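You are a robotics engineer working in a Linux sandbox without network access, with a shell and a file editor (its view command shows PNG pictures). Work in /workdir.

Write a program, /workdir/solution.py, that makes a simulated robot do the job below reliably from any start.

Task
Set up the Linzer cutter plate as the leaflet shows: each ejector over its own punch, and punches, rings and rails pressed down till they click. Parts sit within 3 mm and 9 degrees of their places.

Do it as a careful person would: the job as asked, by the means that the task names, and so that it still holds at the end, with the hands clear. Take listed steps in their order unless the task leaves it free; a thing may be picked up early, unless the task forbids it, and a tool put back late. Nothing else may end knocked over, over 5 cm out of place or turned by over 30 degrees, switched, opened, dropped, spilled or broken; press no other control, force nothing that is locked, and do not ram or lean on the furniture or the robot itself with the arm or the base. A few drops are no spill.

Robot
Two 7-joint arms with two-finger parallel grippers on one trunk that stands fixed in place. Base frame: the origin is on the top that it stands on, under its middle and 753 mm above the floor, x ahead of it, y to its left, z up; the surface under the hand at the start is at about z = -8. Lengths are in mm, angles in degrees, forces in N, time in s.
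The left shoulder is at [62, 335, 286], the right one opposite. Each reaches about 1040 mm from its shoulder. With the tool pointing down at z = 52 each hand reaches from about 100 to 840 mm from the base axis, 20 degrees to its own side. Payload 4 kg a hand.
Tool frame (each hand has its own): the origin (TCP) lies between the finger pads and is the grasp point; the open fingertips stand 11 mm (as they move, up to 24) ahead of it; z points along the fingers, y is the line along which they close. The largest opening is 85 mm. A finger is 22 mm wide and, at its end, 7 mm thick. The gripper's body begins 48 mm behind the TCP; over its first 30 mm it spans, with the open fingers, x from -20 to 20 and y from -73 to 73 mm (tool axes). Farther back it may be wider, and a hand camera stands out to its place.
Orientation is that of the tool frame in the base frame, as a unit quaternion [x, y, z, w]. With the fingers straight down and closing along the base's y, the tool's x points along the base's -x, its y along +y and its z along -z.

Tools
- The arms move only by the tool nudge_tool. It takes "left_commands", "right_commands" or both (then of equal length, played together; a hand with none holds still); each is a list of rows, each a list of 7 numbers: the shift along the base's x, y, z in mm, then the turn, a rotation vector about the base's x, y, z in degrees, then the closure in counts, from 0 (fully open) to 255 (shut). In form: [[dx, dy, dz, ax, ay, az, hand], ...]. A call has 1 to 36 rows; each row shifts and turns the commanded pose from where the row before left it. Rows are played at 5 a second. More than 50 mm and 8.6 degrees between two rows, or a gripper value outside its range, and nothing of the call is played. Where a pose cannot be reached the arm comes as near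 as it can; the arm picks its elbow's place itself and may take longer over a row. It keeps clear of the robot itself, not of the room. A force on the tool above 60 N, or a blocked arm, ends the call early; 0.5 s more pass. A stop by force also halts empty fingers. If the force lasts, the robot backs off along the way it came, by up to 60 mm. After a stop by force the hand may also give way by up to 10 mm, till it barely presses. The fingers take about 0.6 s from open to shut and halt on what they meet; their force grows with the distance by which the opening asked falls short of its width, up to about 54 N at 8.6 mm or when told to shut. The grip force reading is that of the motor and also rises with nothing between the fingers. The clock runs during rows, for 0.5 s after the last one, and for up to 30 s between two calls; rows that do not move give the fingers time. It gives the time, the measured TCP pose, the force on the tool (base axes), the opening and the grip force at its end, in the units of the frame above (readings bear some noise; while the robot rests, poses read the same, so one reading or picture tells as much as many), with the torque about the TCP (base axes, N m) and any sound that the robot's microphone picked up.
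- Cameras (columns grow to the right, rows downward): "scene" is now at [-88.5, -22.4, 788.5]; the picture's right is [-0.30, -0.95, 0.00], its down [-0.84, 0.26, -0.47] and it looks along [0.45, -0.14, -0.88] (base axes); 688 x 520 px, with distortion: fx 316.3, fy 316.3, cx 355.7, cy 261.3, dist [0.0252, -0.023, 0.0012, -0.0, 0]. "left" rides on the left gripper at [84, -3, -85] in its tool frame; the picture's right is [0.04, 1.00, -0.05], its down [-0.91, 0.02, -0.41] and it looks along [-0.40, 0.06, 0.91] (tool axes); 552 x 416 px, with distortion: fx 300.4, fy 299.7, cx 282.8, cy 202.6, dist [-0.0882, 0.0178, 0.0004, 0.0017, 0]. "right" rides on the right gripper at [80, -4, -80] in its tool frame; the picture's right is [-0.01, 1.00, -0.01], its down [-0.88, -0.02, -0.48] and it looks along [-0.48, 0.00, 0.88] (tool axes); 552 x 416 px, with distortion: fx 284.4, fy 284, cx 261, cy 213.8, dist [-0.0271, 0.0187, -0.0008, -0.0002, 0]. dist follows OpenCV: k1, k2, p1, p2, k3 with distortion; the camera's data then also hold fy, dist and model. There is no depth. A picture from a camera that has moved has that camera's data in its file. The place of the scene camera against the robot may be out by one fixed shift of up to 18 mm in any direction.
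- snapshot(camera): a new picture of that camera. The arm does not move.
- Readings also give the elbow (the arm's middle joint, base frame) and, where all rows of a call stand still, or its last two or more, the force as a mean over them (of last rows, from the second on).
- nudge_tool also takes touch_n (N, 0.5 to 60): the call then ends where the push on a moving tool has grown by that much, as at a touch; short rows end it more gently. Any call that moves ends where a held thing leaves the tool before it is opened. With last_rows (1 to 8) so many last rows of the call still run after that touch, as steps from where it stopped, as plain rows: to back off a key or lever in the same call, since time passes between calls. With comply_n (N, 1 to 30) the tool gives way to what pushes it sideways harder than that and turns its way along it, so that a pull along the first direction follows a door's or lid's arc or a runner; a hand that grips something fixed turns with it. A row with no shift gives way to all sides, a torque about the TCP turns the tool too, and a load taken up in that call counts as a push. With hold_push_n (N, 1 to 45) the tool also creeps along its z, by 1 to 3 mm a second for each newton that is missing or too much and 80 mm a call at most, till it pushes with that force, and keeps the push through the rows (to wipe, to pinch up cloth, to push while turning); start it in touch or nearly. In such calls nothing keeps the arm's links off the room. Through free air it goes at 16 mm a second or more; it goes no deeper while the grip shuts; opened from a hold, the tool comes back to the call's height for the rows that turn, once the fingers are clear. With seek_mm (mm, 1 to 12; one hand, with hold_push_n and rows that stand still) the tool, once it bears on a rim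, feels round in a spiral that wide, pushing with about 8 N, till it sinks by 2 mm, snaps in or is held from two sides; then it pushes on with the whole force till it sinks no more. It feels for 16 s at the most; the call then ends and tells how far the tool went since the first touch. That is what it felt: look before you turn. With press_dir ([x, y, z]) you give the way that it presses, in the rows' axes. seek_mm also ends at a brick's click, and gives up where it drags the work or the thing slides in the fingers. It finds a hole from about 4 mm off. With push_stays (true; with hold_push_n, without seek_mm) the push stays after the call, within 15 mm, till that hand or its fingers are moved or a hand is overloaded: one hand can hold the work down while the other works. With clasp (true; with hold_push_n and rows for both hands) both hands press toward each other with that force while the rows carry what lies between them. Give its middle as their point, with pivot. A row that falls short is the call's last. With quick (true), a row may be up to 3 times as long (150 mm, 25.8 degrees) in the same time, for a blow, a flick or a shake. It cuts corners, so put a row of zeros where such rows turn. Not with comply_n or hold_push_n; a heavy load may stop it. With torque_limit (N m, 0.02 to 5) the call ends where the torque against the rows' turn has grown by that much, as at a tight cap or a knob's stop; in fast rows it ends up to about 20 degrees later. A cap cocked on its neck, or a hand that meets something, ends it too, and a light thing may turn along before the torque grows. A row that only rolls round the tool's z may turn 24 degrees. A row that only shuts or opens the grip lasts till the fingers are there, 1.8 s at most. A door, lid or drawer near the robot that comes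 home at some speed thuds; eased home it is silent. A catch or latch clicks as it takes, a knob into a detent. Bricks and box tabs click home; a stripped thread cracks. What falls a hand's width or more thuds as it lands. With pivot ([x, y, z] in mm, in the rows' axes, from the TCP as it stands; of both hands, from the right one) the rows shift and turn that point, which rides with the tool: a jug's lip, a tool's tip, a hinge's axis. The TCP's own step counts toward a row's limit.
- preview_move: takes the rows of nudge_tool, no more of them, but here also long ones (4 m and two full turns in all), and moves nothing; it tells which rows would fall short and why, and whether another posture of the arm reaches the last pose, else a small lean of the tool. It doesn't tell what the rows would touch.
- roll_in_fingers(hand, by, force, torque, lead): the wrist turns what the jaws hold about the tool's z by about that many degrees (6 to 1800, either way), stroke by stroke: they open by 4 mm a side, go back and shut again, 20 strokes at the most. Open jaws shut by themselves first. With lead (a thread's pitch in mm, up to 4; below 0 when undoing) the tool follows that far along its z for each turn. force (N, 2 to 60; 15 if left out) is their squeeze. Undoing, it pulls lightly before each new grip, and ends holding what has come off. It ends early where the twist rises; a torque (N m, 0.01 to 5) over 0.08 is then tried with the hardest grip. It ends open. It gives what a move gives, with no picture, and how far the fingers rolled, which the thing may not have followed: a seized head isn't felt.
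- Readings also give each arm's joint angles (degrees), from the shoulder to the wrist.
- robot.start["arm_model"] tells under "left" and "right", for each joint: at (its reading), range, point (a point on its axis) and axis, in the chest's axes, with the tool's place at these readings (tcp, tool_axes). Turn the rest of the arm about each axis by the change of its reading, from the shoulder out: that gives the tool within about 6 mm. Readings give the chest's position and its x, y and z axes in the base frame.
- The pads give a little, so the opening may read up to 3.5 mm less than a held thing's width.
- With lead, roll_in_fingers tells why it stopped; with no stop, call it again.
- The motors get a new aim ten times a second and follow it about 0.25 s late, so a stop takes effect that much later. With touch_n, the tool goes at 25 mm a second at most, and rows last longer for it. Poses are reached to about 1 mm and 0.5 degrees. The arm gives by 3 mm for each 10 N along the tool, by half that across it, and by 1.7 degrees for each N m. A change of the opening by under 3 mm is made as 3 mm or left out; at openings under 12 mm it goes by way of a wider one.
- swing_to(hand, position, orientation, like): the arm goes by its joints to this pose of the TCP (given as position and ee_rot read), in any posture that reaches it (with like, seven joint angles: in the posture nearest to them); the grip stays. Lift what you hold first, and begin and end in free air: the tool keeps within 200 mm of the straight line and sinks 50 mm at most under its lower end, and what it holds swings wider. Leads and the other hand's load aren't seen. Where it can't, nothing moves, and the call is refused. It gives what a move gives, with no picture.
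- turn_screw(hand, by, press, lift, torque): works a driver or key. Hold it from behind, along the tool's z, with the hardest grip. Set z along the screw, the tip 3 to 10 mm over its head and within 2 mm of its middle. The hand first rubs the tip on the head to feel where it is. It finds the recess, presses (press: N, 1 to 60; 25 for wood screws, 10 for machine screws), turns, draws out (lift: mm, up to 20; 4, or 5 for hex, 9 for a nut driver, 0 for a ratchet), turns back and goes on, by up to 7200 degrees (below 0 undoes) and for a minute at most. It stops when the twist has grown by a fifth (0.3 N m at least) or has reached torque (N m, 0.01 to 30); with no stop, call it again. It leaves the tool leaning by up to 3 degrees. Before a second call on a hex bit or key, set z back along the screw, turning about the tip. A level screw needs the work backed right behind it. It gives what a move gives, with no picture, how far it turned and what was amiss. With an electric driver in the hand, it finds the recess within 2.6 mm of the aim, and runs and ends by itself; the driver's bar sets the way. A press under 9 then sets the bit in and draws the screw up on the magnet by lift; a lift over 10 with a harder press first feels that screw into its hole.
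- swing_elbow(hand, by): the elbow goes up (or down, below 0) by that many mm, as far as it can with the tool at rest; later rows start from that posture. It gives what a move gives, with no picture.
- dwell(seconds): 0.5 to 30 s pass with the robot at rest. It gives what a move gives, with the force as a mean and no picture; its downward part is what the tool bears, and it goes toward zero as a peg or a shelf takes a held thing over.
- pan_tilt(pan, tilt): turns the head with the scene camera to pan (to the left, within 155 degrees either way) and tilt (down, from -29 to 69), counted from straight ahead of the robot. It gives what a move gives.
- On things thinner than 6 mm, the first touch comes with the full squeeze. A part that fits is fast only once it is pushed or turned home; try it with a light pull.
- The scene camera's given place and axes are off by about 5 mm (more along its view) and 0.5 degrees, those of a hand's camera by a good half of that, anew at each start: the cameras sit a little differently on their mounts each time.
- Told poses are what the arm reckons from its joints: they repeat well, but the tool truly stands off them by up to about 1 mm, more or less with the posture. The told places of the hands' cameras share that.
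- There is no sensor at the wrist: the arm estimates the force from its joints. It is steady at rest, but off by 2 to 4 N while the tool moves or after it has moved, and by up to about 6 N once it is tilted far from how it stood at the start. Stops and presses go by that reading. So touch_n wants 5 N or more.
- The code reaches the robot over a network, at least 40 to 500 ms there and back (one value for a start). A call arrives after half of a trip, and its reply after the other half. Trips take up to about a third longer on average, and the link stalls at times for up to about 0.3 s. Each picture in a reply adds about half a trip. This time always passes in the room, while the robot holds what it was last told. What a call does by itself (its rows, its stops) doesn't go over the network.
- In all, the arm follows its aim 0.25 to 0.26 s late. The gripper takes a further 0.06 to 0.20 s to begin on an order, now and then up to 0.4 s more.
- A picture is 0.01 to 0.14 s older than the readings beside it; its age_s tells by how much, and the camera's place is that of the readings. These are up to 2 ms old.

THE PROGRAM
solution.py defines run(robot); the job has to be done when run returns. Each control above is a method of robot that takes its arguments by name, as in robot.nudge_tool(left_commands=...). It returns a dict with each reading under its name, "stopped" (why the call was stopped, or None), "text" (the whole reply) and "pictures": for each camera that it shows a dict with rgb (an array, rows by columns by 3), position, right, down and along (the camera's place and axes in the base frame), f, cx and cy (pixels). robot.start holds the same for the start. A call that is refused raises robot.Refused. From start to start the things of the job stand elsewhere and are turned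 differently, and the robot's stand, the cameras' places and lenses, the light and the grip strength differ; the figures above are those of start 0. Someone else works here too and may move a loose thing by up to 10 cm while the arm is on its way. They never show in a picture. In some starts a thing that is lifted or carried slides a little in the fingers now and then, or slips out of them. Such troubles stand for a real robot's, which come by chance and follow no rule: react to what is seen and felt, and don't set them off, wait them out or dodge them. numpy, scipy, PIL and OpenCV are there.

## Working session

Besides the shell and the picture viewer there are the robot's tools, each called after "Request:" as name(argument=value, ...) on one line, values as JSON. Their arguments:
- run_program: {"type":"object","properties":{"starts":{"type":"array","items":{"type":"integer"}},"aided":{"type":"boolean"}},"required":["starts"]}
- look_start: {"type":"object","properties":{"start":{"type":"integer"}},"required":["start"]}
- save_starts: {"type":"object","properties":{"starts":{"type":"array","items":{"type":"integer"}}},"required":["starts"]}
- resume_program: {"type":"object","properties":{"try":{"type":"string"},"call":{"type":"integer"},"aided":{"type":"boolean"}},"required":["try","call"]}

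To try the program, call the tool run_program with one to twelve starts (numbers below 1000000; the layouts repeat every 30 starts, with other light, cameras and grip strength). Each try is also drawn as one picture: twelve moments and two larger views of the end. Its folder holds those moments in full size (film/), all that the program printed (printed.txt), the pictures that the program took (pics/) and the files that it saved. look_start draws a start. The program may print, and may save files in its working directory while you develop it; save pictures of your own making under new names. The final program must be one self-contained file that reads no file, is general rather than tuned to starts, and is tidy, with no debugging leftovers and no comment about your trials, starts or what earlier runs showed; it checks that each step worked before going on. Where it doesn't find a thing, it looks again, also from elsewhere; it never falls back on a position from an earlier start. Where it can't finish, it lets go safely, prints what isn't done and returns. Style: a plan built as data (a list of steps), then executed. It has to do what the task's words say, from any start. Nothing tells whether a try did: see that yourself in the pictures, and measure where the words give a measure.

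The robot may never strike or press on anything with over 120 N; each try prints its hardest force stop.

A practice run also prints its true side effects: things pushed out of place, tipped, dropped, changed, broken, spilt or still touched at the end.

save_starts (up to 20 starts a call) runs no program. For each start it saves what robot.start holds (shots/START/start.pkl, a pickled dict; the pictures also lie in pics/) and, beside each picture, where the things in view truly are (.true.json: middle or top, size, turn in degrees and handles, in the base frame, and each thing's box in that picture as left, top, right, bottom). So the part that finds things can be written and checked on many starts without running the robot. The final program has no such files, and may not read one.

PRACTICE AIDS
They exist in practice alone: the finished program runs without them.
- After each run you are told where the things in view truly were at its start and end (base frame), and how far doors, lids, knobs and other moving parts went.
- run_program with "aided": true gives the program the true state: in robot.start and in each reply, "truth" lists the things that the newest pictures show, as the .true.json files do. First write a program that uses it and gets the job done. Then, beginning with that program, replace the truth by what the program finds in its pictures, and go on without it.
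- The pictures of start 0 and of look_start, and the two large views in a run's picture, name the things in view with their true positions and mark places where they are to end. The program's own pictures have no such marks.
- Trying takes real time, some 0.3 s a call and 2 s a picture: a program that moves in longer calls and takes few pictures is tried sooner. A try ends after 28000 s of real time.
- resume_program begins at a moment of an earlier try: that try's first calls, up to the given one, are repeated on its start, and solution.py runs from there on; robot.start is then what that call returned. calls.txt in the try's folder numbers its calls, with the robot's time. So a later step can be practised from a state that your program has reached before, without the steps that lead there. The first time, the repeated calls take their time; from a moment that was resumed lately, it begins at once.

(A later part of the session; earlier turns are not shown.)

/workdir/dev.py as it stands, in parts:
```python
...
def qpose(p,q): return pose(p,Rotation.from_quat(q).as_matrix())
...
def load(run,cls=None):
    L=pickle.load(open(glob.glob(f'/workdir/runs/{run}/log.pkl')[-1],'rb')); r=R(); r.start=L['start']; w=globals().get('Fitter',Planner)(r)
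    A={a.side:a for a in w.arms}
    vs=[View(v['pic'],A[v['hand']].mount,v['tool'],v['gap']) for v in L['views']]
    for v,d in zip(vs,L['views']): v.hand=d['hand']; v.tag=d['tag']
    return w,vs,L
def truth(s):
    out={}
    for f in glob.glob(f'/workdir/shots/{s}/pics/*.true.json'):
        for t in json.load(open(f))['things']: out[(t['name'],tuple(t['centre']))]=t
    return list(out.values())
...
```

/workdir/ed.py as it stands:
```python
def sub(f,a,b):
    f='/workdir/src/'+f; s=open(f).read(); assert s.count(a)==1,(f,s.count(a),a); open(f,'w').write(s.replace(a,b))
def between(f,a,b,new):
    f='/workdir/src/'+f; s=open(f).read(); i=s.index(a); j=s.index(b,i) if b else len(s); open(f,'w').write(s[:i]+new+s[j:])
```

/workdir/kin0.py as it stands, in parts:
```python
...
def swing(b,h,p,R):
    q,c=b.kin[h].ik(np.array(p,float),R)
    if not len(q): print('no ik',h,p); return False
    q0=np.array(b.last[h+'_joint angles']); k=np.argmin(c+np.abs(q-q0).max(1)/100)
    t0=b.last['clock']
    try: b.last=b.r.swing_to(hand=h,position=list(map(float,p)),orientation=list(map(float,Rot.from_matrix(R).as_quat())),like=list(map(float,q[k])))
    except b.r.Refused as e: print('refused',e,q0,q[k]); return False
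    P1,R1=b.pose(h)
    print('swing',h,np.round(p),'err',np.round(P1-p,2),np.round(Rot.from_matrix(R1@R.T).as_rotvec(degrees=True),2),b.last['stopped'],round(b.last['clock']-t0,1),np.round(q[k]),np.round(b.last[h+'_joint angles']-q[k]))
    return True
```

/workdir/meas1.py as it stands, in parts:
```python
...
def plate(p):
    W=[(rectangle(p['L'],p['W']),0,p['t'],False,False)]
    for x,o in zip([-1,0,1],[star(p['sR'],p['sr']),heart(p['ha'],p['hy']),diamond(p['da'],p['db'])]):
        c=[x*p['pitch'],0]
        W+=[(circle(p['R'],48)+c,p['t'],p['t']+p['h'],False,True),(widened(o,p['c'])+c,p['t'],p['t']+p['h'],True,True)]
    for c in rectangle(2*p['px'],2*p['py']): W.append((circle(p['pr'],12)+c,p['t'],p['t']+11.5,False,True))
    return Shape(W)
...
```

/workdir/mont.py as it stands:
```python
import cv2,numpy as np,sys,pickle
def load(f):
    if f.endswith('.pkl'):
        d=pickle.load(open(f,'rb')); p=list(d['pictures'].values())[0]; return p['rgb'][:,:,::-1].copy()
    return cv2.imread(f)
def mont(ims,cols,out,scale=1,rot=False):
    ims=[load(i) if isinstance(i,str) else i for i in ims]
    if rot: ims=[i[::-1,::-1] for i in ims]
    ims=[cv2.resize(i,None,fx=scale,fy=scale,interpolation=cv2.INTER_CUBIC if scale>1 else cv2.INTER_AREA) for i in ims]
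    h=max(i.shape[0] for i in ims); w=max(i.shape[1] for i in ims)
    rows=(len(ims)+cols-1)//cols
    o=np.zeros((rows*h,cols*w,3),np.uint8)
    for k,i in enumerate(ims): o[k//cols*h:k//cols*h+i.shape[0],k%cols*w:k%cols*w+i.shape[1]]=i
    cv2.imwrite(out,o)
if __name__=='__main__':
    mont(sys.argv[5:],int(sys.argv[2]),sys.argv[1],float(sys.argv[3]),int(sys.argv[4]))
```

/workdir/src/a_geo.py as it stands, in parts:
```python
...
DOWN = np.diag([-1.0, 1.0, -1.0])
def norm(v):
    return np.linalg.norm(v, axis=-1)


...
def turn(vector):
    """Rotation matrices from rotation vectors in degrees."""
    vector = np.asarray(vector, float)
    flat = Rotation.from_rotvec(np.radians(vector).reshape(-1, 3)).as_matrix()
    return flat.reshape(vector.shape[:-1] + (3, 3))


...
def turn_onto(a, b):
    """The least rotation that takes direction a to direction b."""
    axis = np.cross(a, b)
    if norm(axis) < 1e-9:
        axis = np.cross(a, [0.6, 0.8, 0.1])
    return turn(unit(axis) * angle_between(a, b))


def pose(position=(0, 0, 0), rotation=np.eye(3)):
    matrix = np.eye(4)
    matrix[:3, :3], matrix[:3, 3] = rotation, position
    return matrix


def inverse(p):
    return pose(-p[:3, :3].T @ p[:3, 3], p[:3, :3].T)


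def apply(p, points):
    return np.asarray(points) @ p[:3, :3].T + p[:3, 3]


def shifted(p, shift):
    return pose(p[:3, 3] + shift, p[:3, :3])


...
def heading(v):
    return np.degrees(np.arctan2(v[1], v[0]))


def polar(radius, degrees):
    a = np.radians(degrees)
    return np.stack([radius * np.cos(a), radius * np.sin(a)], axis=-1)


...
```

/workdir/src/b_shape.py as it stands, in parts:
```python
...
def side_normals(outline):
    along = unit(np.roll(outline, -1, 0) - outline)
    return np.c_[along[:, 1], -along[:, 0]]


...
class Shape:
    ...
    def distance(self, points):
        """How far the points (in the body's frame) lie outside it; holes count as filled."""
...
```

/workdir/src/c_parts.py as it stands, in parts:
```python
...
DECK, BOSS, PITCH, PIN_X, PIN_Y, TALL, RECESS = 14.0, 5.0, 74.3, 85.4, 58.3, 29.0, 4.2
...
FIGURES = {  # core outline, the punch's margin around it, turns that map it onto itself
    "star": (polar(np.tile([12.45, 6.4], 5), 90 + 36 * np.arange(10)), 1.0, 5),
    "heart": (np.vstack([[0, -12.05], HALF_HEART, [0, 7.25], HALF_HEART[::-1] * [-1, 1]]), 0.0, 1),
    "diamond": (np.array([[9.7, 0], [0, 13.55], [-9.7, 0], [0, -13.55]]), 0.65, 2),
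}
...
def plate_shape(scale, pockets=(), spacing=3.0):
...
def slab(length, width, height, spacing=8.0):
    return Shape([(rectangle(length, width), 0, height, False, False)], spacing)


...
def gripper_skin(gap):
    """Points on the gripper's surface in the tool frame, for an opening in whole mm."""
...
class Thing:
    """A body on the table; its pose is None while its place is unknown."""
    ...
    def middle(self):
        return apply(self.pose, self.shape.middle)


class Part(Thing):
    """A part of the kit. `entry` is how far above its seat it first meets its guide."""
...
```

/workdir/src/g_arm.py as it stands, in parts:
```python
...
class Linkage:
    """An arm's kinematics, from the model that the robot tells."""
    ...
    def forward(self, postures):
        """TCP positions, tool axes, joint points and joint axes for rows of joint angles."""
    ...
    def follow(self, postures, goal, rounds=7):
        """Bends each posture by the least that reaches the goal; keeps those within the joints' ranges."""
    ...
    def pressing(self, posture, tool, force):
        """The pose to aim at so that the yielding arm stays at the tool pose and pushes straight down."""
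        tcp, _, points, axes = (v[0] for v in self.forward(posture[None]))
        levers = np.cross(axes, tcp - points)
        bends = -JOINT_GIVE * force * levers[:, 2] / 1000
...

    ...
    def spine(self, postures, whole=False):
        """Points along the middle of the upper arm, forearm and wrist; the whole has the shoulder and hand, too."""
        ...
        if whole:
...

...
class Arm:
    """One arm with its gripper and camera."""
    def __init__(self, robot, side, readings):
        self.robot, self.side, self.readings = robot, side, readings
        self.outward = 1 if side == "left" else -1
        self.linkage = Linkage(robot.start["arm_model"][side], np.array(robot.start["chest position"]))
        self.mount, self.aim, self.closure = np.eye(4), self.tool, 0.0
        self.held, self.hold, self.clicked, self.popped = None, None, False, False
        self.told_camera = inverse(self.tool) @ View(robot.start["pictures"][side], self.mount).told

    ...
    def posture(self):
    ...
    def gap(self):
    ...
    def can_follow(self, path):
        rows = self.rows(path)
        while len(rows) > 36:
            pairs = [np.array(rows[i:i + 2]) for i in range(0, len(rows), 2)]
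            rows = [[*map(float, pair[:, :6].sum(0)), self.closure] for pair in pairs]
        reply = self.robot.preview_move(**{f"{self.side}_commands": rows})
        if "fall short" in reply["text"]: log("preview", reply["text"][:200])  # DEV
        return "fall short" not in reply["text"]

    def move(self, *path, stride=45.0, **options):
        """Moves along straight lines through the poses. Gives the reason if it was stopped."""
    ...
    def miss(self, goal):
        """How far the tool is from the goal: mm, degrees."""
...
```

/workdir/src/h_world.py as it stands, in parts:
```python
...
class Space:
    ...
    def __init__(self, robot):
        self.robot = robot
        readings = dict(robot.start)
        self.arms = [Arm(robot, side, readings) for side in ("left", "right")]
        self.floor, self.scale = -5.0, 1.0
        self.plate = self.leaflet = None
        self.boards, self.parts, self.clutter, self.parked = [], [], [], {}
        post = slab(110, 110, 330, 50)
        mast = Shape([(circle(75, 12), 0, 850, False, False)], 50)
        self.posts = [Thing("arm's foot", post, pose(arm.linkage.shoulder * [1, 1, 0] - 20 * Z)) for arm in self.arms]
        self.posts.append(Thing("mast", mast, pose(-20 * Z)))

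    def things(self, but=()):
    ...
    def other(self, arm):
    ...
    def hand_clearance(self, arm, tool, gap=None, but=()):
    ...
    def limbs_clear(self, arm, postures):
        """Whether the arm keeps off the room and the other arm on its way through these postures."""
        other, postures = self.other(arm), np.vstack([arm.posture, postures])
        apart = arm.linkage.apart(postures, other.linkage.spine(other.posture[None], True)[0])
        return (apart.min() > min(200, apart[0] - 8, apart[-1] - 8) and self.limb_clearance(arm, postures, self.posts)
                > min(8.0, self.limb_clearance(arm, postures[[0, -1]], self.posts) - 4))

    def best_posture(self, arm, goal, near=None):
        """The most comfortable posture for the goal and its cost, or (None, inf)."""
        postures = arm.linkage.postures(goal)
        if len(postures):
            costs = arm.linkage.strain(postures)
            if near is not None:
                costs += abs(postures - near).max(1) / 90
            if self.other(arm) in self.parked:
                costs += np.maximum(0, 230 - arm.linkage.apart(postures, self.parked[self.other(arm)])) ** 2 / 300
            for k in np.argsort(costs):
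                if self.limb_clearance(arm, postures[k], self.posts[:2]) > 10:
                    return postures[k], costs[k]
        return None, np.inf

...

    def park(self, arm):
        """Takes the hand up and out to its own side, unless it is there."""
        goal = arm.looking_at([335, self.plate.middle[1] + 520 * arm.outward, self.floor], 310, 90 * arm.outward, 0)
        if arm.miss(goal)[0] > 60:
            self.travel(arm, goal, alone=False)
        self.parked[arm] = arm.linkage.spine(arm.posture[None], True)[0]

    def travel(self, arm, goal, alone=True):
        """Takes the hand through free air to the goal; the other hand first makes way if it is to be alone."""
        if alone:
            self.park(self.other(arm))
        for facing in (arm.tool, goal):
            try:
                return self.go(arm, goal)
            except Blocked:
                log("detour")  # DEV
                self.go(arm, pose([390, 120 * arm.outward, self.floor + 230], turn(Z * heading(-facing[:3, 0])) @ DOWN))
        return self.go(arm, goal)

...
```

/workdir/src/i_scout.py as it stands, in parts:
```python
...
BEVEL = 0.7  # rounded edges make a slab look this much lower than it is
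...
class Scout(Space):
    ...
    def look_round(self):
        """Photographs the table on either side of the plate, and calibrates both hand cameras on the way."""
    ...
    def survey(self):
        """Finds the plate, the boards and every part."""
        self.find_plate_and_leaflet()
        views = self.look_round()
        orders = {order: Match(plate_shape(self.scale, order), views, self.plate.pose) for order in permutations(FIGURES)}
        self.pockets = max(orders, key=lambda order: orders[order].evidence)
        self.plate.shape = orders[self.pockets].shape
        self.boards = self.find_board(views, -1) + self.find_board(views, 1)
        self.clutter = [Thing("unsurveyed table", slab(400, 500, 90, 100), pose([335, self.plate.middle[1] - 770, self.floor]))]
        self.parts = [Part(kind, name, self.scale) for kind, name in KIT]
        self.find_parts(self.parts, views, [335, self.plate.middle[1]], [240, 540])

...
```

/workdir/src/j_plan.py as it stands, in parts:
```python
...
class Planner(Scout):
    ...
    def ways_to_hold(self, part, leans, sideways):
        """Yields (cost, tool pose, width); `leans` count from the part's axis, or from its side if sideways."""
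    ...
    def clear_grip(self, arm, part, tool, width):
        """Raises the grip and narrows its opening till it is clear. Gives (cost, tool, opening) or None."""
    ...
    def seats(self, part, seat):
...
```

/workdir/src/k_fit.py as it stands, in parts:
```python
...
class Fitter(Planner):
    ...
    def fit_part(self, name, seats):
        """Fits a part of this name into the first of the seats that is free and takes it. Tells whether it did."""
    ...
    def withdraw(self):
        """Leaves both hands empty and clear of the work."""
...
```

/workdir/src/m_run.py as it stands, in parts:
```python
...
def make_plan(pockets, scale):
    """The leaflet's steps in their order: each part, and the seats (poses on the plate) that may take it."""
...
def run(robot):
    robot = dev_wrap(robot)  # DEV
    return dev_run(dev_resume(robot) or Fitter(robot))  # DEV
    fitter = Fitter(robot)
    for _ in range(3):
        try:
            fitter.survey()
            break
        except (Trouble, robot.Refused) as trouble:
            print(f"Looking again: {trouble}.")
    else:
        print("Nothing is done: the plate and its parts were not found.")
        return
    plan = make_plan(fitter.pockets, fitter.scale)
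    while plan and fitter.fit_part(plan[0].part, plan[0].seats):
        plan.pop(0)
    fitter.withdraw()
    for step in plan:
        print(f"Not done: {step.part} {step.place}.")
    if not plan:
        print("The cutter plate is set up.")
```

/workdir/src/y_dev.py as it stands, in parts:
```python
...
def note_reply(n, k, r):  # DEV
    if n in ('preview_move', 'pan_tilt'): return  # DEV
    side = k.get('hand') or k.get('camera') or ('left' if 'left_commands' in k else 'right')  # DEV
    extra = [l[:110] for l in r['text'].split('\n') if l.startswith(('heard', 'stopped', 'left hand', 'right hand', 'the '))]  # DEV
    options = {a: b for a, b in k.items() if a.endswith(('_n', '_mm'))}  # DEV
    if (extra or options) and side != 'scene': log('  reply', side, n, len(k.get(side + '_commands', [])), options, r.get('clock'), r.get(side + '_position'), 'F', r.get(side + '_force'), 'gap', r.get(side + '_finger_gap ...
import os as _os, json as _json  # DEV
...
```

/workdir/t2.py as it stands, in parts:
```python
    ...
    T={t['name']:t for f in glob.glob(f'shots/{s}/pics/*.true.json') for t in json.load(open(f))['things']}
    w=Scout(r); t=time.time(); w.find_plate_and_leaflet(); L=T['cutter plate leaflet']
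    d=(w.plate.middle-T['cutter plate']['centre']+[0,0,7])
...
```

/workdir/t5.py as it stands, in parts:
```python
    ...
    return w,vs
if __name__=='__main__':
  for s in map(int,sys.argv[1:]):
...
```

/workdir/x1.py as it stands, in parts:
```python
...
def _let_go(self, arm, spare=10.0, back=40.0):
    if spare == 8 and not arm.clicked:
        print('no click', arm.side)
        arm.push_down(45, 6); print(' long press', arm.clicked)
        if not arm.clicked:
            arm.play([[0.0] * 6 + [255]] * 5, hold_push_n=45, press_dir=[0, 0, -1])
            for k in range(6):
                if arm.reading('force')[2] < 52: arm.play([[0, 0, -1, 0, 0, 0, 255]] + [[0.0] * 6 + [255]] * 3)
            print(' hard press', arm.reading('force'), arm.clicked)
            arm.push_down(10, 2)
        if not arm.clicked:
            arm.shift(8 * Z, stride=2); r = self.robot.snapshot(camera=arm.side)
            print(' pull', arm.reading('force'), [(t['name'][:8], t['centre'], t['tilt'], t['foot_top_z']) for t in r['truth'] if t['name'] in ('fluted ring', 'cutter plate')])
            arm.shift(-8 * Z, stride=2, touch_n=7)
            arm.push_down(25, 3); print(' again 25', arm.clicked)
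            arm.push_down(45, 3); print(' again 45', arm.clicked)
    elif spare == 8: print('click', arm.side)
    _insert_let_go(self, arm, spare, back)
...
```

```bash
cd /workdir && cat > sim.py <<'E'
"""Offline kinematic rehearsal: truth-based layout, no pictures, no contact."""
from dev import *
import io,contextlib
VERB=os.environ.get('V')
LOGS=[]
def log(*a):
    LOGS.append(' '.join(map(str,a)))
    if VERB: print(LOGS[-1][:200])
class Refused(Exception): pass
class Fake:
    Refused=Refused
    def __init__(s,k):
        s.start=pickle.load(open(f'/workdir/shots/{k}/start.pkl','rb')); s.lk={h:Linkage(s.start['arm_model'][h],np.array(s.start['chest position'])) for h in ('left','right')}
        s.q={h:np.array(s.start[h+'_joint angles']) for h in s.lk}; s.gap={h:85. for h in s.lk}; s.aim={h:s.tool(h) for h in s.lk}; s.start.update(s.reply()); s.width=0; s.rows=0; s.swings=0; s.high=[]; s.minapart=999
    def tool(s,h): return pose(*(v[0] for v in s.lk[h].forward(s.q[h][None])[:2]))
    def reply(s,text='',stopped=None):
        r=dict(text=text,stopped=stopped,clock=0)
        for h in s.lk:
            t=s.tool(h); r.update({h+'_position':t[:3,3],h+'_ee_rot':Rotation.from_matrix(t[:3,:3]).as_quat(),h+'_joint angles':s.q[h],h+'_finger_gap':s.gap[h],h+'_force':np.zeros(3),h+'_finger_force':0})
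        return r
    def apart(s,h,qs):
        o='left' if h=='right' else 'right'; return s.lk[h].apart(qs,s.lk[o].spine(s.q[o][None],True)[0]).min()
    def run_rows(s,h,rows):
        aim,q,short=s.aim[h],s.q[h],False
        for r in rows:
            aim=pose(aim[:3,3]+r[:3],turn(r[3:6])@aim[:3,:3]); n=s.lk[h].follow(q[None],aim,5)
            if len(n) and s.apart(h,n)>(165 if s.w.other(s.w.arms[h=='right']).held is None else 60): q=n[0]
            else: short=True
        return aim,q,short
    def nudge_tool(s,left_commands=None,right_commands=None,**k):
        h,rows=('left',left_commands) if left_commands else ('right',right_commands)
        s.aim[h],s.q[h],short=s.run_rows(h,rows); c=rows[-1][6]; s.rows+=len(rows)
        if short: log('SHORT',h,s.aim[h][:3,3],s.q[h].round())
        if c<255 or s.gap[h]!=getattr(s,'w'+h,-1): s.gap[h]=s.width if c==255 else float(np.interp(-c,[-252,-220,-190,-160,-130,-100,0],[0,11.2,21.6,31.7,41.6,52.1,85])); setattr(s,'w'+h,s.gap[h] if c==255 else -1)
        return s.reply()
    def preview_move(s,left_commands=None,right_commands=None):
        h,rows=('left',left_commands) if left_commands else ('right',right_commands)
        return s.reply('fall short' if s.run_rows(h,rows)[2] else '')
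    def swing_to(s,hand,position,orientation,like):
        g=qpose(position,orientation); n=s.lk[hand].follow(np.array([like]),g)
        if not len(n) or s.apart(hand,np.linspace(s.q[hand],n[0],8))<165: raise Refused('no way')
        s.q[hand],s.aim[hand]=n[0],g; s.swings+=1; return s.reply()
class NoView:
    def __init__(s,tool): s.tool=tool
    def without(s,*a): return s
Arm.look=lambda s: NoView(s.tool)
def fit(shape,views,start,*a): return start
class Match(Thing):
    def __init__(s,shape,views,at): super().__init__('m',shape,at); s.share=s.merit=s.length=s.evidence=0.9
def _press(s):
    start=s.tool; s.move(s.linkage.pressing(s.posture,start,50),stride=8); log('deflect',s.side,round(s.miss(start)[0])); s.move(start); s.clicked=s.robot.w.clicks()
Arm.press=_press
class Sim(Fitter):
    def clicks(s): return s.cur.kind!='ring' or norm(apply(inverse(s.plate.pose),s.cur.middle)[0:1]/s.scale-s.cur.native)<10
    def press_home(s,arm,part): s.cur=part; s.robot.width=0; super().press_home(arm,part)
    def close_on(s,arm,part,width): s.robot.width=width; super().close_on(arm,part,width)
    def check_hold(s,arm): return NoView(arm.tool)
    def check_plate(s,v): return True
    def hollowness(s,*a): return 0
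    def tell_ends(s,*a): pass
    def best_match(s,part,views,spot,reach,step,hint): m=Match(part.shape,views,hint); m.merit=float(part.pose is hint); return m
    def calibrate(s,*a): pass
    def route(s,arm,goal,posture):
        path,sweep=super().route(arm,goal,posture)
        if arm.held: P=np.array(path)[:,:3,3]; s.robot.high.append((round(P[:,2].max()),round(norm(np.diff(P,axis=0)).sum()),len(P)))
        return path,sweep
    def setup(s,k,rng):
        T=truth(k); N={t['name']:t for t in T}; p=N['cutter plate']; s.scale=p['size'][0]/240 if p['size'][0]>200 else p['size'][1]/240; s.floor=p['foot_top_z'][0]
        s.plate=Thing('plate',plate_shape(s.scale,list(FIGURES)),pose([*p['centre'][:2],s.floor-BEVEL],turn(Z*p['yaw']))); s.pockets=list(FIGURES)
        l=N['cutter plate leaflet']; s.leaflet=Thing('leaflet',slab(470,350,6),pose([l['centre'][0]+8,l['centre'][1],s.floor+141],turn(Z*l['yaw'])@turn(54*X)))
        s.look_round()
        s.boards=[Thing('board',slab(*t['size']),pose([*t['centre'][:2],s.floor],turn(Z*t['yaw']))) for t in T if 'board' in t['name']]
        s.clutter=[Thing("unsurveyed table", slab(400, 500, 90, 100), pose([335, s.plate.middle[1] - 770, s.floor]))]
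        for t in T:
            a,kind=t['name'].split()[0],t['name'].split()[-1]
            if kind not in ('punch','ejector','ring','rail'): continue
            part=Part(kind,a if a in FIGURES else '',s.scale); h=np.diff(t['foot_top_z'])[0]; R=turn(Z*rng.uniform(0,360))
            if kind=='rail': R=turn(Z*t['yaw'])@turn(X*(90 if 45<t['tilt']<135 else 0))
            elif kind=='punch' and 55<t['tilt']<125:
                hull=part.shape.outline[ConvexHull(part.shape.outline).vertices]; L=norm(np.roll(hull,-1,0)-hull); n=side_normals(hull)[rng.choice(len(L),p=L**2/(L**2).sum())]
                R=R@turn_onto(np.r_[n,0],-Z)
            elif t['tilt']>125 and kind=='punch': R=R@turn(180*X)
            elif 5<t['tilt']<175:
                b=min(s.boards,key=lambda b:norm(b.middle-t['centre'])); loc=apply(inverse(b.pose),t['centre'])[:2]; i=abs(loc).argmax()
                R=turn(np.cross(Z,b.pose[:3,i])*np.sign(loc[i])*min(t['tilt'],180-t['tilt']))@R
            at=pose(t['centre'],R)@pose(-part.shape.middle); part.pose=shifted(at,Z*(t['foot_top_z'][0]-apply(at,part.shape.corners)[:,2].min())) if kind!='rail' else at; s.parts.append(part)
        for part,x in zip([p for p in s.parts if p.kind=='ring'],rng.permutation([-PITCH,0,PITCH])): part.native=x
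def rehearse(k,seed=0):
    LOGS.clear(); t=time.time(); r=Fake(k%40); w=r.w=Sim(r); w.setup(k%40,np.random.default_rng(k)); done=0
    with contextlib.redirect_stdout(sys.stdout if VERB else io.StringIO()):
        for step in make_plan(w.pockets,w.scale):
            log('=====',step.part)
            if any(p.name==step.part and not p.seated for p in w.parts) and not w.fit_part(step.part,step.seats): break
            done+=1
        w.withdraw()
    from collections import Counter
    H=np.array(r.high or [[0,0,0]])
    print(k,'done',done,f'{time.time()-t:.0f}s rows',r.rows,'swings',r.swings,'detours',LOGS.count('detour'),'short',sum(l.startswith('SHORT') for l in LOGS),'carries',len(H),'high',np.sort(H[:,0])[-3:],'rows',H[:,2].sum(),'defl',max([0]+[int(l.split()[2]) for l in LOGS if l.startswith('deflect')]),dict(Counter(l[12:] for l in LOGS if l.startswith('TROUBLE') and 'click' not in l)),flush=True)
    return w
if __name__=='__main__':
    for k in sys.argv[1:]: w=rehearse(int(k))
E
(timeout 550 python3 sim.py 8 27 22 > /tmp/a.txt 2>&1 &  timeout 550 python3 sim.py 1 29 2 > /tmp/b.txt 2>&1; wait); cat /tmp/a.txt /tmp/b.txt | cut -c1-400
```

```text
[0 v0] travel by joints left [346.03 176.57 217.44] 36 [ 40.  48.   3.  32.  -2. 100. 141.] [  36.   13.    0.  111.   10.   63. -131.] (array([ 92.,  27.,  78., 113., -18.,  66., -97.]), True)
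[0 v0] travel right [ 338.77 -295.46  116.05] 31 [ 14.  19.   0. 127.   9.  40.  38.] [-35.   8. -46.  -1.  24.   7. -27.] 0.0
[0 v0] travel by joints right [ 348.63 -281.43  171.23] 12 [-22.  27. -46. 126.  34.  47.  11.] [  8.  10.   0. 124.  -2.  47. 132.] (array([-49.,  34., -82., 123.,  38.,  59.,  86.]), True)
[0 v0] travel right [ 319.95 -273.06  206.94] 30 [  29.    7.    0.  122.   17.   60. -128.] [22. -0. 24.  1. -3. -1.  4.] 0.0
[1 v0] travel right [ 319.95 -393.06  206.94] 5 [   5.    3.    0.  127.   21.   53. -108.] [32. -1. 33.  1. -1. -1.  2.] 0.0
[1 v0] travel right [ 319.95 -513.06  206.94] 5 [-20.   5.   0. 125.  22.  46. -84.] [41.  0. 45.  1. -5. -2.  7.] 0.0
[1 v0] travel right [ 319.95 -633.06  206.94] 5 [-40.  12.   0. 116.  19.  43. -63.] [ 38.   2.  46.   1. -18.  -2.  18.] 0.0
[1 v0] travel right [ 319.95 -753.06  206.94] 5 [-52.  22.  -0. 101.  14.  45. -47.] [ 28.   3.  40.   1. -25.  -0.  23.] 0.0
[1 v0] travel by joints left [ 332.71 -273.84  128.26] 29 [  36.   13.    0.  111.   10.   63. -131.] [72. 65.  0. 32. 13. 89. 64.] (array([ 63.,  68., -39.,  31.,  47.,  95.,  54.]), True)
[1 v0] refused no way
[1 v0] detour
[1 v0] travel left [390. 120. 230.] 20 [  32.   16.    0.  103.   -0.   61. -122.] [ 26.   1.  34.   1. -11.   1.  11.] 0.0
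[1 v0] preview fall short
[1 v0] travel by joints left [ 332.71 -273.84  128.26] 31 [  58.   17.   34.  104.  -11.   62. -111.] [72. 65.  0. 32. 13. 89. 64.] (array([ 68.,  65., -14.,  32.,  26.,  91.,  60.]), True)
[1 v0] refused no way
[1 v0] detour
[1 v0] travel left [390. 120. 230.] 11 [ 32.  16.   0. 103.  -0.  61. 104.] [-7.  0. -8. -0.  3.  0. -3.] 0.0
[1 v0] preview fall short
[1 v0] travel by joints left [ 332.71 -273.84  128.26] 14 [ 26.  16.  -8. 103.   3.  61. 101.] [72. 65.  0. 32. 13. 89. 64.] (array([71., 65., -2., 32., 15., 90., 63.]), True)
[1 v0] refused no way
Traceback (most recent call last):
  File "/workdir/src/g_arm.py", line 255, in swing
    reply = self.robot.swing_to(hand=self.side, position=goal[:3, 3].tolist(), like=posture.tolist(),
  File "/workdir/sim.py", line 41, in swing_to
    if not len(n) or s.apart(hand,np.linspace(s.q[hand],n[0],8))<165: raise Refused('no way')
                                                                      ^^^^^^^^^^^^^^^^^^^^^^^
Refused: no way

The above exception was the direct cause of the following exception:

Traceback (most recent call last):
  File "/workdir/sim.py", line 101, in <module>
    for k in sys.argv[1:]: w=rehearse(int(k))
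                             ~~~~~~~~^^^^^^^^
  File "/workdir/sim.py", line 89, in rehearse
    LOGS.clear(); t=time.time(); r=Fake(k%40); w=r.w=Sim(r); w.setup(k%40,np.random.default_rng(k)); done=0
                                                             ~~~~~~~^^^^^^^^^^^^^^^^^^^^^^^^^^^^^^^
  File "/workdir/sim.py", line 71, in setup
    s.look_round()
    ~~~~~~~~~~~~^^
  File "/workdir/src/i_scout.py", line 131, in look_round
    own = [self.watch(arm, self.plate.middle, distance, home + swing * arm.outward, slant)
           ~~~~~~~~~~^^^^^^^^^^^^^^^^^^^^^^^^^^^^^^^^^^^^^^^^^^^^^^^^^^^^^^^^^^^^^^^^^^^^^
  File "/workdir/src/i_scout.py", line 32, in watch
    self.travel(arm, viewpoint)
    ~~~~~~~~~~~^^^^^^^^^^^^^^^^
  File "/workdir/src/h_world.py", line 104, in travel
    return self.go(arm, goal)
           ~~~~~~~^^^^^^^^^^^
  File "/workdir/src/h_world.py", line 122, in go
    stopped = stopped or arm.swing(path[k], sweep[k])
                         ~~~~~~~~~^^^^^^^^^^^^^^^^^^^
  File "/workdir/src/g_arm.py", line 259, in swing
    raise Blocked(f"the {self.side} arm cannot get there") from refusal
dev.Blocked: the left arm cannot get there
[0 v0] travel left [320.95 440.52 213.3 ] 35 [-10.   2.   0. 125.  15.  52. -89.] [11. -0. 11.  0. -0. -0.  1.] 0.0
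[0 v0] travel by joints right [360.54 -20.01 114.75] 16 [117. -31.  72. 100.  29.  90. 132.] [ 49.  33.   0. 101.   6.  51.  43.] (array([ 80.,  40.,  49., 102., -28.,  56.,  76.]), True)
[0 v0] travel right [362.8  -15.82 170.64] 11 [ 44.  27.   0.  98.  -3.  57. 134.] [-18.   3. -26.  -1.  15.   1. -14.] 0.0
[0 v0] travel right [333.09 -10.02 207.22] 34 [  73.   33.   26.   86.   -1.   78. -139.] [ 13.   5.  24.   1. -12.   2.  13.] 0.0
[1 v0] travel right [ 333.09 -130.02  207.22] 5 [  73.   22.   35.  105.    2.   68. -130.] [12.  4. 19.  0. -8.  0. 10.] 0.0
[1 v0] travel right [ 333.09 -250.02  207.22] 6 [  33.   11.    0.  118.   18.   63. -133.] [ 49.   5.  60.   1. -14.  -3.  20.] 0.0
[1 v0] travel right [ 333.09 -370.02  207.22] 5 [  12.    6.    0.  125.   22.   56. -116.] [59.  3. 67.  2. -9. -3. 13.] 0.0
[1 v0] travel right [ 333.09 -490.02  207.22] 5 [-13.   6.   0. 125.  25.  48. -94.] [ 61.   4.  70.   2. -12.  -4.  16.] 0.0
[1 v0] travel left [369.64  -7.92 126.01] 25 [54. 38.  0. 90. 11. 62. 40.] [-20.   5. -34.  -1.  22.   7. -19.] 0.0
[1 v0] travel by joints left [374.21 -30.43 180.03] 12 [ 33.  43. -34.  89.  33.  69.  21.] [ 50.  28.   0.  94.   3.  56. 128.] (array([ 15.,  43., -61.,  92.,  43.,  69.,  94.]), True)
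[1 v0] travel by joints left [320.95 -39.48 213.3 ] 35 [ 50.  28.   0.  94.   3.  56. 128.] [  74.   32.   26.   84.   -6.   76. -139.] (array([  96.,   47.,   72.,   85.,  -34.,   86., -114.]), True)
[1 v0] travel left [320.95  80.52 213.3 ] 5 [  77.   22.   36.  103.   -4.   67. -130.] [-5. -1. -8. -0.  3. -0. -3.] 0.0
[1 v0] travel left [320.95 200.52 213.3 ] 5 [  36.   10.    0.  116.   11.   62. -132.] [28.  0. 33.  1. -6. -1.  7.] 0.0
[1 v0] travel left [320.95 320.52 213.3 ] 5 [  15.    3.    0.  124.   14.   57. -113.] [38. -1. 40.  1. -2. -1.  3.] 0.0
[1 v0] travel left [320.95 440.52 213.3 ] 5 [-10.   2.   0. 125.  15.  52. -89.] [50. -1. 51.  1. -1. -0.  2.] 0.0
Traceback (most recent call last):
  File "/workdir/sim.py", line 101, in <module>
    for k in sys.argv[1:]: w=rehearse(int(k))
                             ~~~~~~~~^^^^^^^^
  File "/workdir/sim.py", line 93, in rehearse
    if any(p.name==step.part and not p.seated for p in w.parts) and not w.fit_part(step.part,step.seats): break
                                                                        ~~~~~~~~~~^^^^^^^^^^^^^^^^^^^^^^
  File "/workdir/src/k_fit.py", line 274, in fit_part
    self.advance(part, seats[0], shunned)
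    ~~~~~~~~~~~~^^^^^^^^^^^^^^^^^^^^^^^^^
  File "/workdir/src/k_fit.py", line 220, in advance
    grip = self.approach(part, seat, shunned)
  File "/workdir/src/k_fit.py", line 17, in approach
    views = self.inspect(arm, part, bearing + 50 * part.mishaps)
  File "/workdir/src/i_scout.py", line 274, in inspect
    log("inspect", part.name, arm.side, {one.name: (round(m.share, 2), round(m.merit, 2)) for one, m in matches.items()}, "moved", matches[best].middle - target, [round(Match(best.shape, [v], matches[best].pose).share, 2) for v in views])  # DEV
                                                                                                                                                                         ~~~~~^^^^^^^^^^^^^^^^^^^^^^^^^^^^^^^^^^^^^
  File "/workdir/src/e_match.py", line 74, in __init__
    index, pixels, normals, lengths = view.edges(shape, at)
                                      ^^^^^^^^^^
AttributeError: 'NoView' object has no attribute 'edges'
```

```bash
cd /workdir && sed -i "s/^from dev import \*/exec(open('\/workdir\/dev.py').read())/" sim.py && cat > t9.py <<'E'
from dev import *
for run in ('016_start1','016_start8','015_start8'):
    L=pickle.load(open(f'runs/{run}/log.pkl','rb'))
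    st=pickle.load(open(f'shots/{run.split("start")[1]}/start.pkl','rb'))
    lk={s:Linkage(st['arm_model'][s],np.array(st['chest position'])) for s in ('left','right')}
    q={s:np.array(st[s+'_joint angles']) for s in lk}; out=[]
    for side,q0,rows,opt,q1,stopped,clock in L['moves']:
        q[side]=q1; a,b=(lk[s].spine(q[s][None],True)[0] for s in lk); D=norm(a[:,None]-b); i,j=np.unravel_index(D.argmin(),D.shape)
        out.append((round(D.min()),clock,side,i,j))
    print(sorted(out)[:14])
print(lk['left'].points,lk['left'].tcp, lk['left'].axes,lk['right'].axes)
E
python3 t9.py
```

```text
[(99, 839.0, 'left', 4, 3), (99, 840.7, 'left', 4, 3), (100, 837.2, 'left', 4, 3), (110, 966.7, 'left', 6, 6), (110, 1076.1, 'left', 6, 6), (111, 968.3, 'left', 6, 6), (111, 969.6, 'right', 6, 6), (111, 1077.5, 'left', 6, 6), (111, 1079.0, 'right', 6, 6), (121, 814.0, 'left', 6, 8), (130, 1073.8, 'left', 6, 6), (131, 964.4, 'left', 6, 6), (138, 811.8, 'left', 6, 1), (156, 809.9, 'left', 6, 7)]
[(110, 972.1, 'left', 6, 6), (110, 973.4, 'left', 6, 6), (111, 974.6, 'right', 6, 6), (130, 970.3, 'left', 6, 6), (157, 50.5, 'left', 4, 1), (173, 297.4, 'right', 12, 6), (189, 418.2, 'right', 6, 12), (193, 536.2, 'left', 4, 1), (193, 977.4, 'right', 6, 6), (194, 537.4, 'left', 4, 1), (203, 496.4, 'left', 10, 7), (203, 497.6, 'left', 10, 7), (203, 499.2, 'left', 10, 7), (203, 505.4, 'left', 10, 7)]
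[(191, 44.2, 'left', 4, 1), (250, 47.1, 'left', 4, 1), (282, 57.9, 'left', 4, 8), (290, 55.2, 'left', 4, 8), (292, 56.2, 'left', 4, 8), (293, 143.2, 'left', 4, 1), (294, 135.8, 'left', 4, 7), (294, 138.4, 'left', 4, 7), (294, 144.6, 'left', 4, 1), (295, 134.0, 'left', 4, 7), (295, 140.2, 'left', 4, 7), (295, 141.2, 'left', 4, 7), (296, 158.2, 'right', 11, 4), (297, 120.5, 'left', 4, 7)]
[[  60.    330.    157.7 ]
 [  60.01  335.39  286.  ]
 [  59.93  341.75  496.35]
 [  59.97  335.38  706.74]
 [  59.94  329.03  915.22]
 [  59.97  328.81 1021.1 ]
 [  59.96  328.68 1188.5 ]] [  59.92  328.69 1330.6 ] [[ 0.  0. -1.]
 [ 0.  1.  0.]
 [-0.  0.  1.]
 [-0.  1. -0.]
 [ 0.  0.  1.]
 [ 0.  1.  0.]
 [ 0. -0.  1.]] [[ 0.  0.  1.]
 [ 0.  1.  0.]
 [ 0. -0. -1.]
 [-0.  1.  0.]
 [ 0. -0. -1.]
 [ 0.  1.  0.]
 [ 0. -0. -1.]]
```

```bash
cd /workdir && python3 - <<'E'
from ed import *
between('h_world.py','    def park','    def travel','''    def park(self, arm):
        """Takes the hand up and as far out to its own side as there is room, unless it is there."""
        if arm not in self.berths:
            for bearing in np.arange(70, -31, -10) * arm.outward:
                spot = arm.linkage.shoulder[:2] + polar(340, bearing)
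                self.berths[arm] = pose([*spot, self.floor + 220], turn(Z * bearing) @ DOWN)
                if self.hand_clearance(arm, self.berths[arm], 85) > 35:
                    break
        if arm.miss(self.berths[arm])[0] > 60:
            self.travel(arm, self.berths[arm], alone=False)
        self.parked[arm] = arm.linkage.spine(arm.posture[None], True)[0]

''')
sub('h_world.py','''        self.boards, self.parts, self.clutter, self.parked = [], [], [], {}
''','''        self.boards, self.parts, self.clutter = [], [], []
        self.berths, self.parked = {}, {}
''')
sub('h_world.py','min(200, apart[0]','min(140, apart[0]')
sub('h_world.py','230 - arm','215 - arm')
E
sed -i 's/165/118/g' sim.py
(timeout 550 python3 sim.py 8 27 22 > /tmp/a.txt 2>&1 &  timeout 550 python3 sim.py 1 29 2 > /tmp/b.txt 2>&1; wait); cat /tmp/a.txt /tmp/b.txt | cut -c1-400 | tail -40
```

```text
Traceback (most recent call last):
  File "/workdir/src/g_arm.py", line 255, in swing
    reply = self.robot.swing_to(hand=self.side, position=goal[:3, 3].tolist(), like=posture.tolist(),
  File "/workdir/sim.py", line 41, in swing_to
    if not len(n) or s.apart(hand,np.linspace(s.q[hand],n[0],8))<118: raise Refused('no way')
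                                                                      ^^^^^^^^^^^^^^^^^^^^^^^
Refused: no way

The above exception was the direct cause of the following exception:

Traceback (most recent call last):
  File "/workdir/sim.py", line 101, in <module>
    for k in sys.argv[1:]: w=rehearse(int(k))
                             ~~~~~~~~^^^^^^^^
  File "/workdir/sim.py", line 89, in rehearse
    LOGS.clear(); t=time.time(); r=Fake(k%40); w=r.w=Sim(r); w.setup(k%40,np.random.default_rng(k)); done=0
                                                             ~~~~~~~^^^^^^^^^^^^^^^^^^^^^^^^^^^^^^^
  File "/workdir/sim.py", line 71, in setup
    s.look_round()
    ~~~~~~~~~~~~^^
  File "/workdir/src/i_scout.py", line 131, in look_round
    own = [self.watch(arm, self.plate.middle, distance, home + swing * arm.outward, slant)
           ~~~~~~~~~~^^^^^^^^^^^^^^^^^^^^^^^^^^^^^^^^^^^^^^^^^^^^^^^^^^^^^^^^^^^^^^^^^^^^^
  File "/workdir/src/i_scout.py", line 32, in watch
    self.travel(arm, viewpoint)
    ~~~~~~~~~~~^^^^^^^^^^^^^^^^
  File "/workdir/src/h_world.py", line 110, in travel
    return self.go(arm, goal)
           ~~~~~~~^^^^^^^^^^^
  File "/workdir/src/h_world.py", line 128, in go
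    stopped = stopped or arm.swing(path[k], sweep[k])
                         ~~~~~~~~~^^^^^^^^^^^^^^^^^^^
  File "/workdir/src/g_arm.py", line 259, in swing
    raise Blocked(f"the {self.side} arm cannot get there") from refusal
Blocked: the left arm cannot get there
1 done 11 22s rows 2370 swings 56 detours 1 short 2 carries 21 high [230 247 248] rows 238 defl 34 {'fingers met something on their way to the rail': 1}
29 done 2 11s rows 599 swings 7 detours 1 short 0 carries 2 high [79 90] rows 22 defl 43 {'right hand has no clear way': 1, 'e is no room to put the diamond punch down': 13}
2 done 9 69s rows 3453 swings 46 detours 4 short 14 carries 21 high [107 113 135] rows 188 defl 33 {'fingers met something on their way to the rail': 5, 'left hand has no clear way': 1}
```

```bash
cd /workdir && V=1 python3 sim.py 8 2>&1 | head -16 | cut -c1-200; V=1 python3 sim.py 29 2>&1 | awk '/===== diamond p/{p=1} p' | head -14;  V=1 python3 sim.py 2 2>&1 | awk '/===== rail/{p=1} p' | grep -v -E "^(inspect|standoff|closed)" | head -50 | sed 's/  */ /g'
```

```text
travel left [394.83 270.96 220.  ] 48 [  72.   33.   92.  114.  -35.   71. -136.] [-1. 10.  9. -0. -8.  9. 10.] 0.0
travel right [ 338.77 -295.46  116.05] 31 [ 14.  19.   0. 127.   9.  40.  38.] [-35.   8. -46.  -1.  24.   7. -27.] 0.0
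travel by joints right [ 348.63 -281.43  171.23] 12 [-22.  27. -46. 126.  34.  47.  11.] [  8.  10.   0. 124.  -2.  47. 132.] (array([-49.,  34., -82., 123.,  38.,  59.,  86.]), True)
travel right [ 319.95 -273.06  206.94] 30 [  29.    7.    0.  122.   17.   60. -128.] [22. -0. 24.  1. -3. -1.  4.] 0.0
travel right [ 319.95 -393.06  206.94] 5 [   5.    3.    0.  127.   21.   53. -108.] [32. -1. 33.  1. -1. -1.  2.] 0.0
travel right [ 319.95 -513.06  206.94] 5 [-20.   5.   0. 125.  22.  46. -84.] [41.  0. 45.  1. -5. -2.  7.] 0.0
travel right [ 319.95 -633.06  206.94] 5 [-40.  12.   0. 116.  19.  43. -63.] [ 38.   2.  46.   1. -18.  -2.  18.] 0.0
travel right [ 319.95 -753.06  206.94] 5 [-52.  22.  -0. 101.  14.  45. -47.] [ 28.   3.  40.   1. -25.  -0.  23.] 0.0
travel right [ 176.29 -649.5   220.  ] 21 [  -8.   33.   92.  114.  -35.   71. -136.] [-0. -1. -1. -0.  1. -1. -1.] 0.0
preview fall short
travel by joints left [ 332.71 -273.84  128.26] 43 [  70.   43.  101.  114.  -43.   80. -126.] [72. 65.  0. 32. 13. 89. 64.] (array([74., 65., 10., 33.,  4., 89., 67.]), True)
refused no way
detour
travel left [390. 120. 230.] 47 [ 80.  26.  67. 104. 155. -67.   5.] [ -91.    3. -131.   -3. -127.  135.  124.] 0.0
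preview fall short
travel by joints left [ 332.71 -273.84  128.26] 17 [-11.  29. -64. 101.  28.  67. 129.] [72. 65.  0. 32. 13. 89. 64.] (array([ 65.,  67., -27.,  32.,  37.,  93.,  56.]), True)
===== diamond punch
grip diamond punch tilt 90 stand right cost 29.2 w 23.9 open 29.4 z [ 0.12 -0.41 -0.91] x [-0.25  0.87 -0.42] goal [230. -30.   3.]
travel right [265.41 142.21  90.92] 15 [ 55.  35.  -0. 110. -46.  27. -88.] [ 10.   0.  14.   0. -12.   6.   9.] 0.0
travel right [280.29 122.14  87.83] 26 [ 47.  51. -39.  82.  37.  68.  11.] [ 16.  -6.  31.   1. -24.  -8.  18.] 0.0
inspect diamond punch right {'diamond punch': (0.9, 1.0)} moved [0. 0. 0.] [0.9, 0.9]
grip diamond punch tilt 90 stand right cost 29.5 w 23.9 open 29.4 z [ 0.12 -0.41 -0.91] x [-0.25  0.87 -0.42] goal [230. -30.   3.]
preview fall short
travel by joints right [262.12 169.15  70.31] 4 [63. 45. -8. 83. 13. 61. 30.] [ 62.  65. -33.  56.  39.  92.  13.] (array([73., 61., -4., 56., 16., 85., 26.]), True)
standoff 0.9 1 [0. 0. 0.] [270.   142.    11.68]
closed diamond punch 23.873025131613172 expected 23.9 F [0. 0. 0.] 0.0
detour
TROUBLE the right hand has no clear way
Trying again: the right hand has no clear way.
TROUBLE there is no room to put the diamond punch down
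===== rail
grip rail tilt 0 stand right cost 2.4 w 17.7 open 31.7 z [ 0. 0. -1.] x [0.98 0.17 0. ] goal [ 350. -294. 4.]
grip rail tilt 90 hand over right cost 2.4 w 27.9 open 41.9 z [-0. 0. -1.] x [0.09 1. 0. ] goal None
grip rail tilt 0 stand right cost 2.4 w 17.7 open 31.7 z [ 0. 0. -1.] x [0.98 0.17 0. ] goal [ 350. -294. 4.]
travel right [ 296.79 -273.63 132.25] 11 [ 21. 10. 0. 136. 11. 36. 70.] [-15. 1. -17. -0. 5. 1. -6.] 0.0
travel right [ 301.21 -238.37 132.25] 24 [ 13. 11. 0. 135. -12. 34. -83.] [10. -0. 11. 0. -3. 1. 4.] 0.0
grip rail tilt 0 stand right cost 3.0 w 17.7 open 31.7 z [ 0. 0. -1.] x [0.98 0.17 0. ] goal [ 350. -294. 4.]
travel right [ 299. -256. 84.52] 13 [ 17. 18. -0. 140. 0. 22. -7.] [-5. 0. -6. -0. 5. 0. -6.] 0.0
travel right [ 350. -294. 75.33] 3 [ 7. 23. -0. 133. 0. 24. 3.] [-5. 0. -7. -0. 7. 0. -7.] 0.0
grip rail tilt 0 stand left cost 5.0 w 17.7 open 31.7 z [-0. 0. -1.] x [-0.98 -0.17 0. ] goal [ 260. -204. 4.]
travel right [ 176.49 -649.7 211. ] 35 [ -9. 34. 91. 115. -36. 70. -135.] [ -4. -11. -15. -0. 11. -8. -14.] 0.0
travel left [ 352.8 -312.63 128.63] 39 [ 69. 61. 17. 39. -19. 77. -137.] [ 6. 2. 23. 1. -21. 4. 7.] 0.0
travel left [ 341. -277.45 128.63] 22 [66. 67. 0. 26. 2. 93. 14.] [ 4. 0. 20. 1. -18. 1. 5.] 0.0
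grip rail tilt 0 stand left cost 4.4 w 17.7 open 31.7 z [-0. 0. -1.] x [-0.98 -0.17 0. ] goal [ 260. -204. 4.]
travel left [ 350. -294. 83.63] 13 [ 65. 65. -0. 38. 0. 77. 105.] [ 2. -0. 6. 0. -6. 0. 2.] 0.0
travel left [ 260. -204. 75.33] 6 [ 69. 48. -0. 77. 0. 55. 101.] [ 3. -0. 6. 0. -5. 0. 4.] 0.0
grip rail tilt 0 stand right cost 3.5 w 17.7 open 31.7 z [-0. -0. -1.] x [ 0.98 0.17 -0. ] goal [ 350. -294. 4.]
travel by joints left [230.2 624.25 211. ] 35 [ 72. 48. 6. 77. -5. 55. 104.] [ 59. -36. 92. 115. 39. 69. 136.] None
travel right [ 257.79 -221.63 131.37] 45 [ 37. 9. 0. 138. 10. 37. 55.] [-18. 1. -20. -1. 5. 1. -7.] 0.0
travel right [ 262.21 -186.37 131.37] 24 [ 27. 9. 0. 138. -12. 32. -97.] [ 6. -0. 7. 0. -2. 0. 2.] 0.0
grip rail tilt 0 stand right cost 4.2 w 17.7 open 31.7 z [-0. -0. -1.] x [ 0.98 0.17 -0. ] goal [ 350. -294. 4.]
travel right [ 260. -204. 83.63] 13 [ 32. 17. -0. 142. 0. 21. -22.] [-7. 0. -9. -0. 8. 0. -8.] 0.0
SHORT right [ 260. -204. 38.63] [ 27. 23. -6. 143. 10. 14. -32.]
TROUBLE the fingers met something on their way to the rail
Trying again: the fingers met something on their way to the rail.
SHORT right [ 260. -204. 38.63] [ 27. 23. -6. 143. 10. 14. -32.]
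SHORT right [ 260. -204. 98.63] [ 23. 15. -10. 141. 6. 25. -29.]
grip rail tilt 0 stand right cost 3.8 w 17.7 open 31.7 z [-0. -0. -1.] x [-0.98 -0.17 0. ] goal [ 350. -294. 4.]
travel right [ 257.79 -221.63 131.37] 13 [ 37. 9. 0. 138. 10. 37. 55.] [-27. 2. -31. -1. 9. 2. -11.] 0.0
travel right [ 262.21 -186.37 131.37] 24 [ 27. 9. 0. 138. -12. 32. -97.] [-2. 0. -2. -0. 1. -0. -1.] 0.0
grip rail tilt 0 stand right cost 6.1 w 17.7 open 31.7 z [-0. -0. -1.] x [-0.98 -0.17 0. ] goal [ 350. -294. 4.]
travel right [ 260. -204. 83.63] 35 [ 1. 23. -39. 141. 35. 25. 120.] [-13. 8. -20. -0. 16. 8. -19.] 0.0
SHORT right [ 260. -204. 38.63] [ -1. 35. -45. 143. 68. 26. 86.]
TROUBLE the fingers met something on their way to the rail
Trying again: the fingers met something on their way to the rail.
SHORT right [ 260. -204. 38.63] [ -1. 35. -45. 143. 68. 26. 86.]
grip rail tilt 0 stand right cost 6.3 w 17.7 open 31.7 z [-0.49 -0.09 -0.87] x [ 0.85 0.15 -0.5 ] goal [ 350. -294. 4.]
travel right [ 262.21 -186.37 131.37] 35 [ 27. 9. 0. 138. -12. 32. -97.] [-0. 0. -0. -0. 0. -0. -0.] 0.0
travel right [ 257.79 -221.63 131.37] 24 [ 37. 9. 0. 138. 10. 37. 55.] [-25. 2. -28. -1. 8. 1. -10.] 0.0
grip rail tilt 0 stand right cost 6.9 w 17.7 open 31.7 z [-0.49 -0.09 -0.87] x [ 0.85 0.15 -0.5 ] goal [ 350. -294. 4.]
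travel right [ 289.75 -198.76 74.72] 13 [ 22. 38. 0. 113. -7. 59. -7.] [-4. 0. -6. -0. 4. -0. -4.] 0.0
travel right [ 357.59 -292.66 72.45] 5 [ 8. 41. 0. 105. 1. 64. 1.] [-1. 0. -2. -0. 1. 0. -1.] 0.0
grip rail tilt 0 stand left cost 3.4 w 17.7 open 31.7 z [-0. -0. -1.] x [-0.98 -0.17 0. ] goal [ 260. -204. 4.]
travel right [ 176.49 -649.7 211. ] 33 [ -9. 34. 91. 115. -36. 70. -135.] [-1. -5. -5. -0. 4. -4. -6.] 0.0
detour
travel left [390. 120. 221.] 19 [ 32. 17. 0. 104. -0. 60. 88.] [ 29. 2. 38. 1. -13. 1. 14.] 0.0
travel by joints left [ 359. -310.55 128.63] 41 [ 61. 18. 38. 105. -13. 61. 102.] [ 55. 64. -33. 39. -151. -76. 5.] None
travel left [ 341. -277.45 128.63] 35 [66. 67. 0. 26. 2. 93. 14.] [ 6. 1. 30. 1. -27. 2. 7.] 0.0
grip rail tilt 0 stand left cost 4.5 w 17.7 open 31.7 z [-0. -0. -1.] x [-0.98 -0.17 0. ] goal [ 260. -204. 4.]
travel left [ 350. -294. 83.63] 13 [ 65. 65. -0. 38. 0. 77. 105.] [ 5. 0. 17. 0. -16. 1. 6.] 0.0
```

```bash
cd /workdir && python3 - <<'E'
from ed import *
sub('h_world.py','turn(Z * bearing) @ DOWN','turn(Z * (bearing + 180)) @ DOWN')
sub('h_world.py','polar(340, bearing)','polar(360, bearing)')
E
cat > t9.py <<'E'
exec(open('/workdir/sim.py').read().split("if __name__")[0])
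r=Fake(2); w=r.w=Sim(r); w.setup(2,np.random.default_rng(2))
plan=make_plan(w.pockets,w.scale)
for step in plan[:9]: w.fit_part(step.part,step.seats)
for p in w.parts[:]:
    if p.kind=='rail': print(p.middle,p.tilt,heading(p.pose[:3,0]))
part=[p for p in w.parts if p.kind=='rail' and p.tilt<10][0]
for cost,tool,width in list(w.ways_to_hold(part,[0,20,-20],False)):
  for arm in w.arms:
    c=w.clear_grip(arm,part,tool,width); hold=inverse(tool)@part.pose; out=[]
    for _,g in w.seats(part,plan[9].seats[0]):
        t=g@inverse(hold); out+=[round(w.hand_clearance(arm,shifted(t,2*Z),width+10,[part]),1),round(w.best_posture(arm,shifted(t,25*Z))[1],1)]
    print(arm.side,round(cost,1),c and round(c[0],1),out)
pts=apply(shifted(t,2*Z),gripper_skin(28))
for th in w.things(): print(th.name,th.shape.distance(apply(inverse(th.pose),pts)).min().round(1),end='; ')
E
python3 t9.py | (head -8; tail -3)
```

```text
Trying again: the right hand cannot reach there.
Trying again: the right hand cannot reach there.
Trying again: the right hand cannot reach there.
Trying again: the right hand cannot reach there.
Trying again: the right hand cannot reach there.
Trying again: the right hand cannot reach there.
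Trying again: the right hand cannot reach there.
Trying again: the right hand cannot reach there.
```

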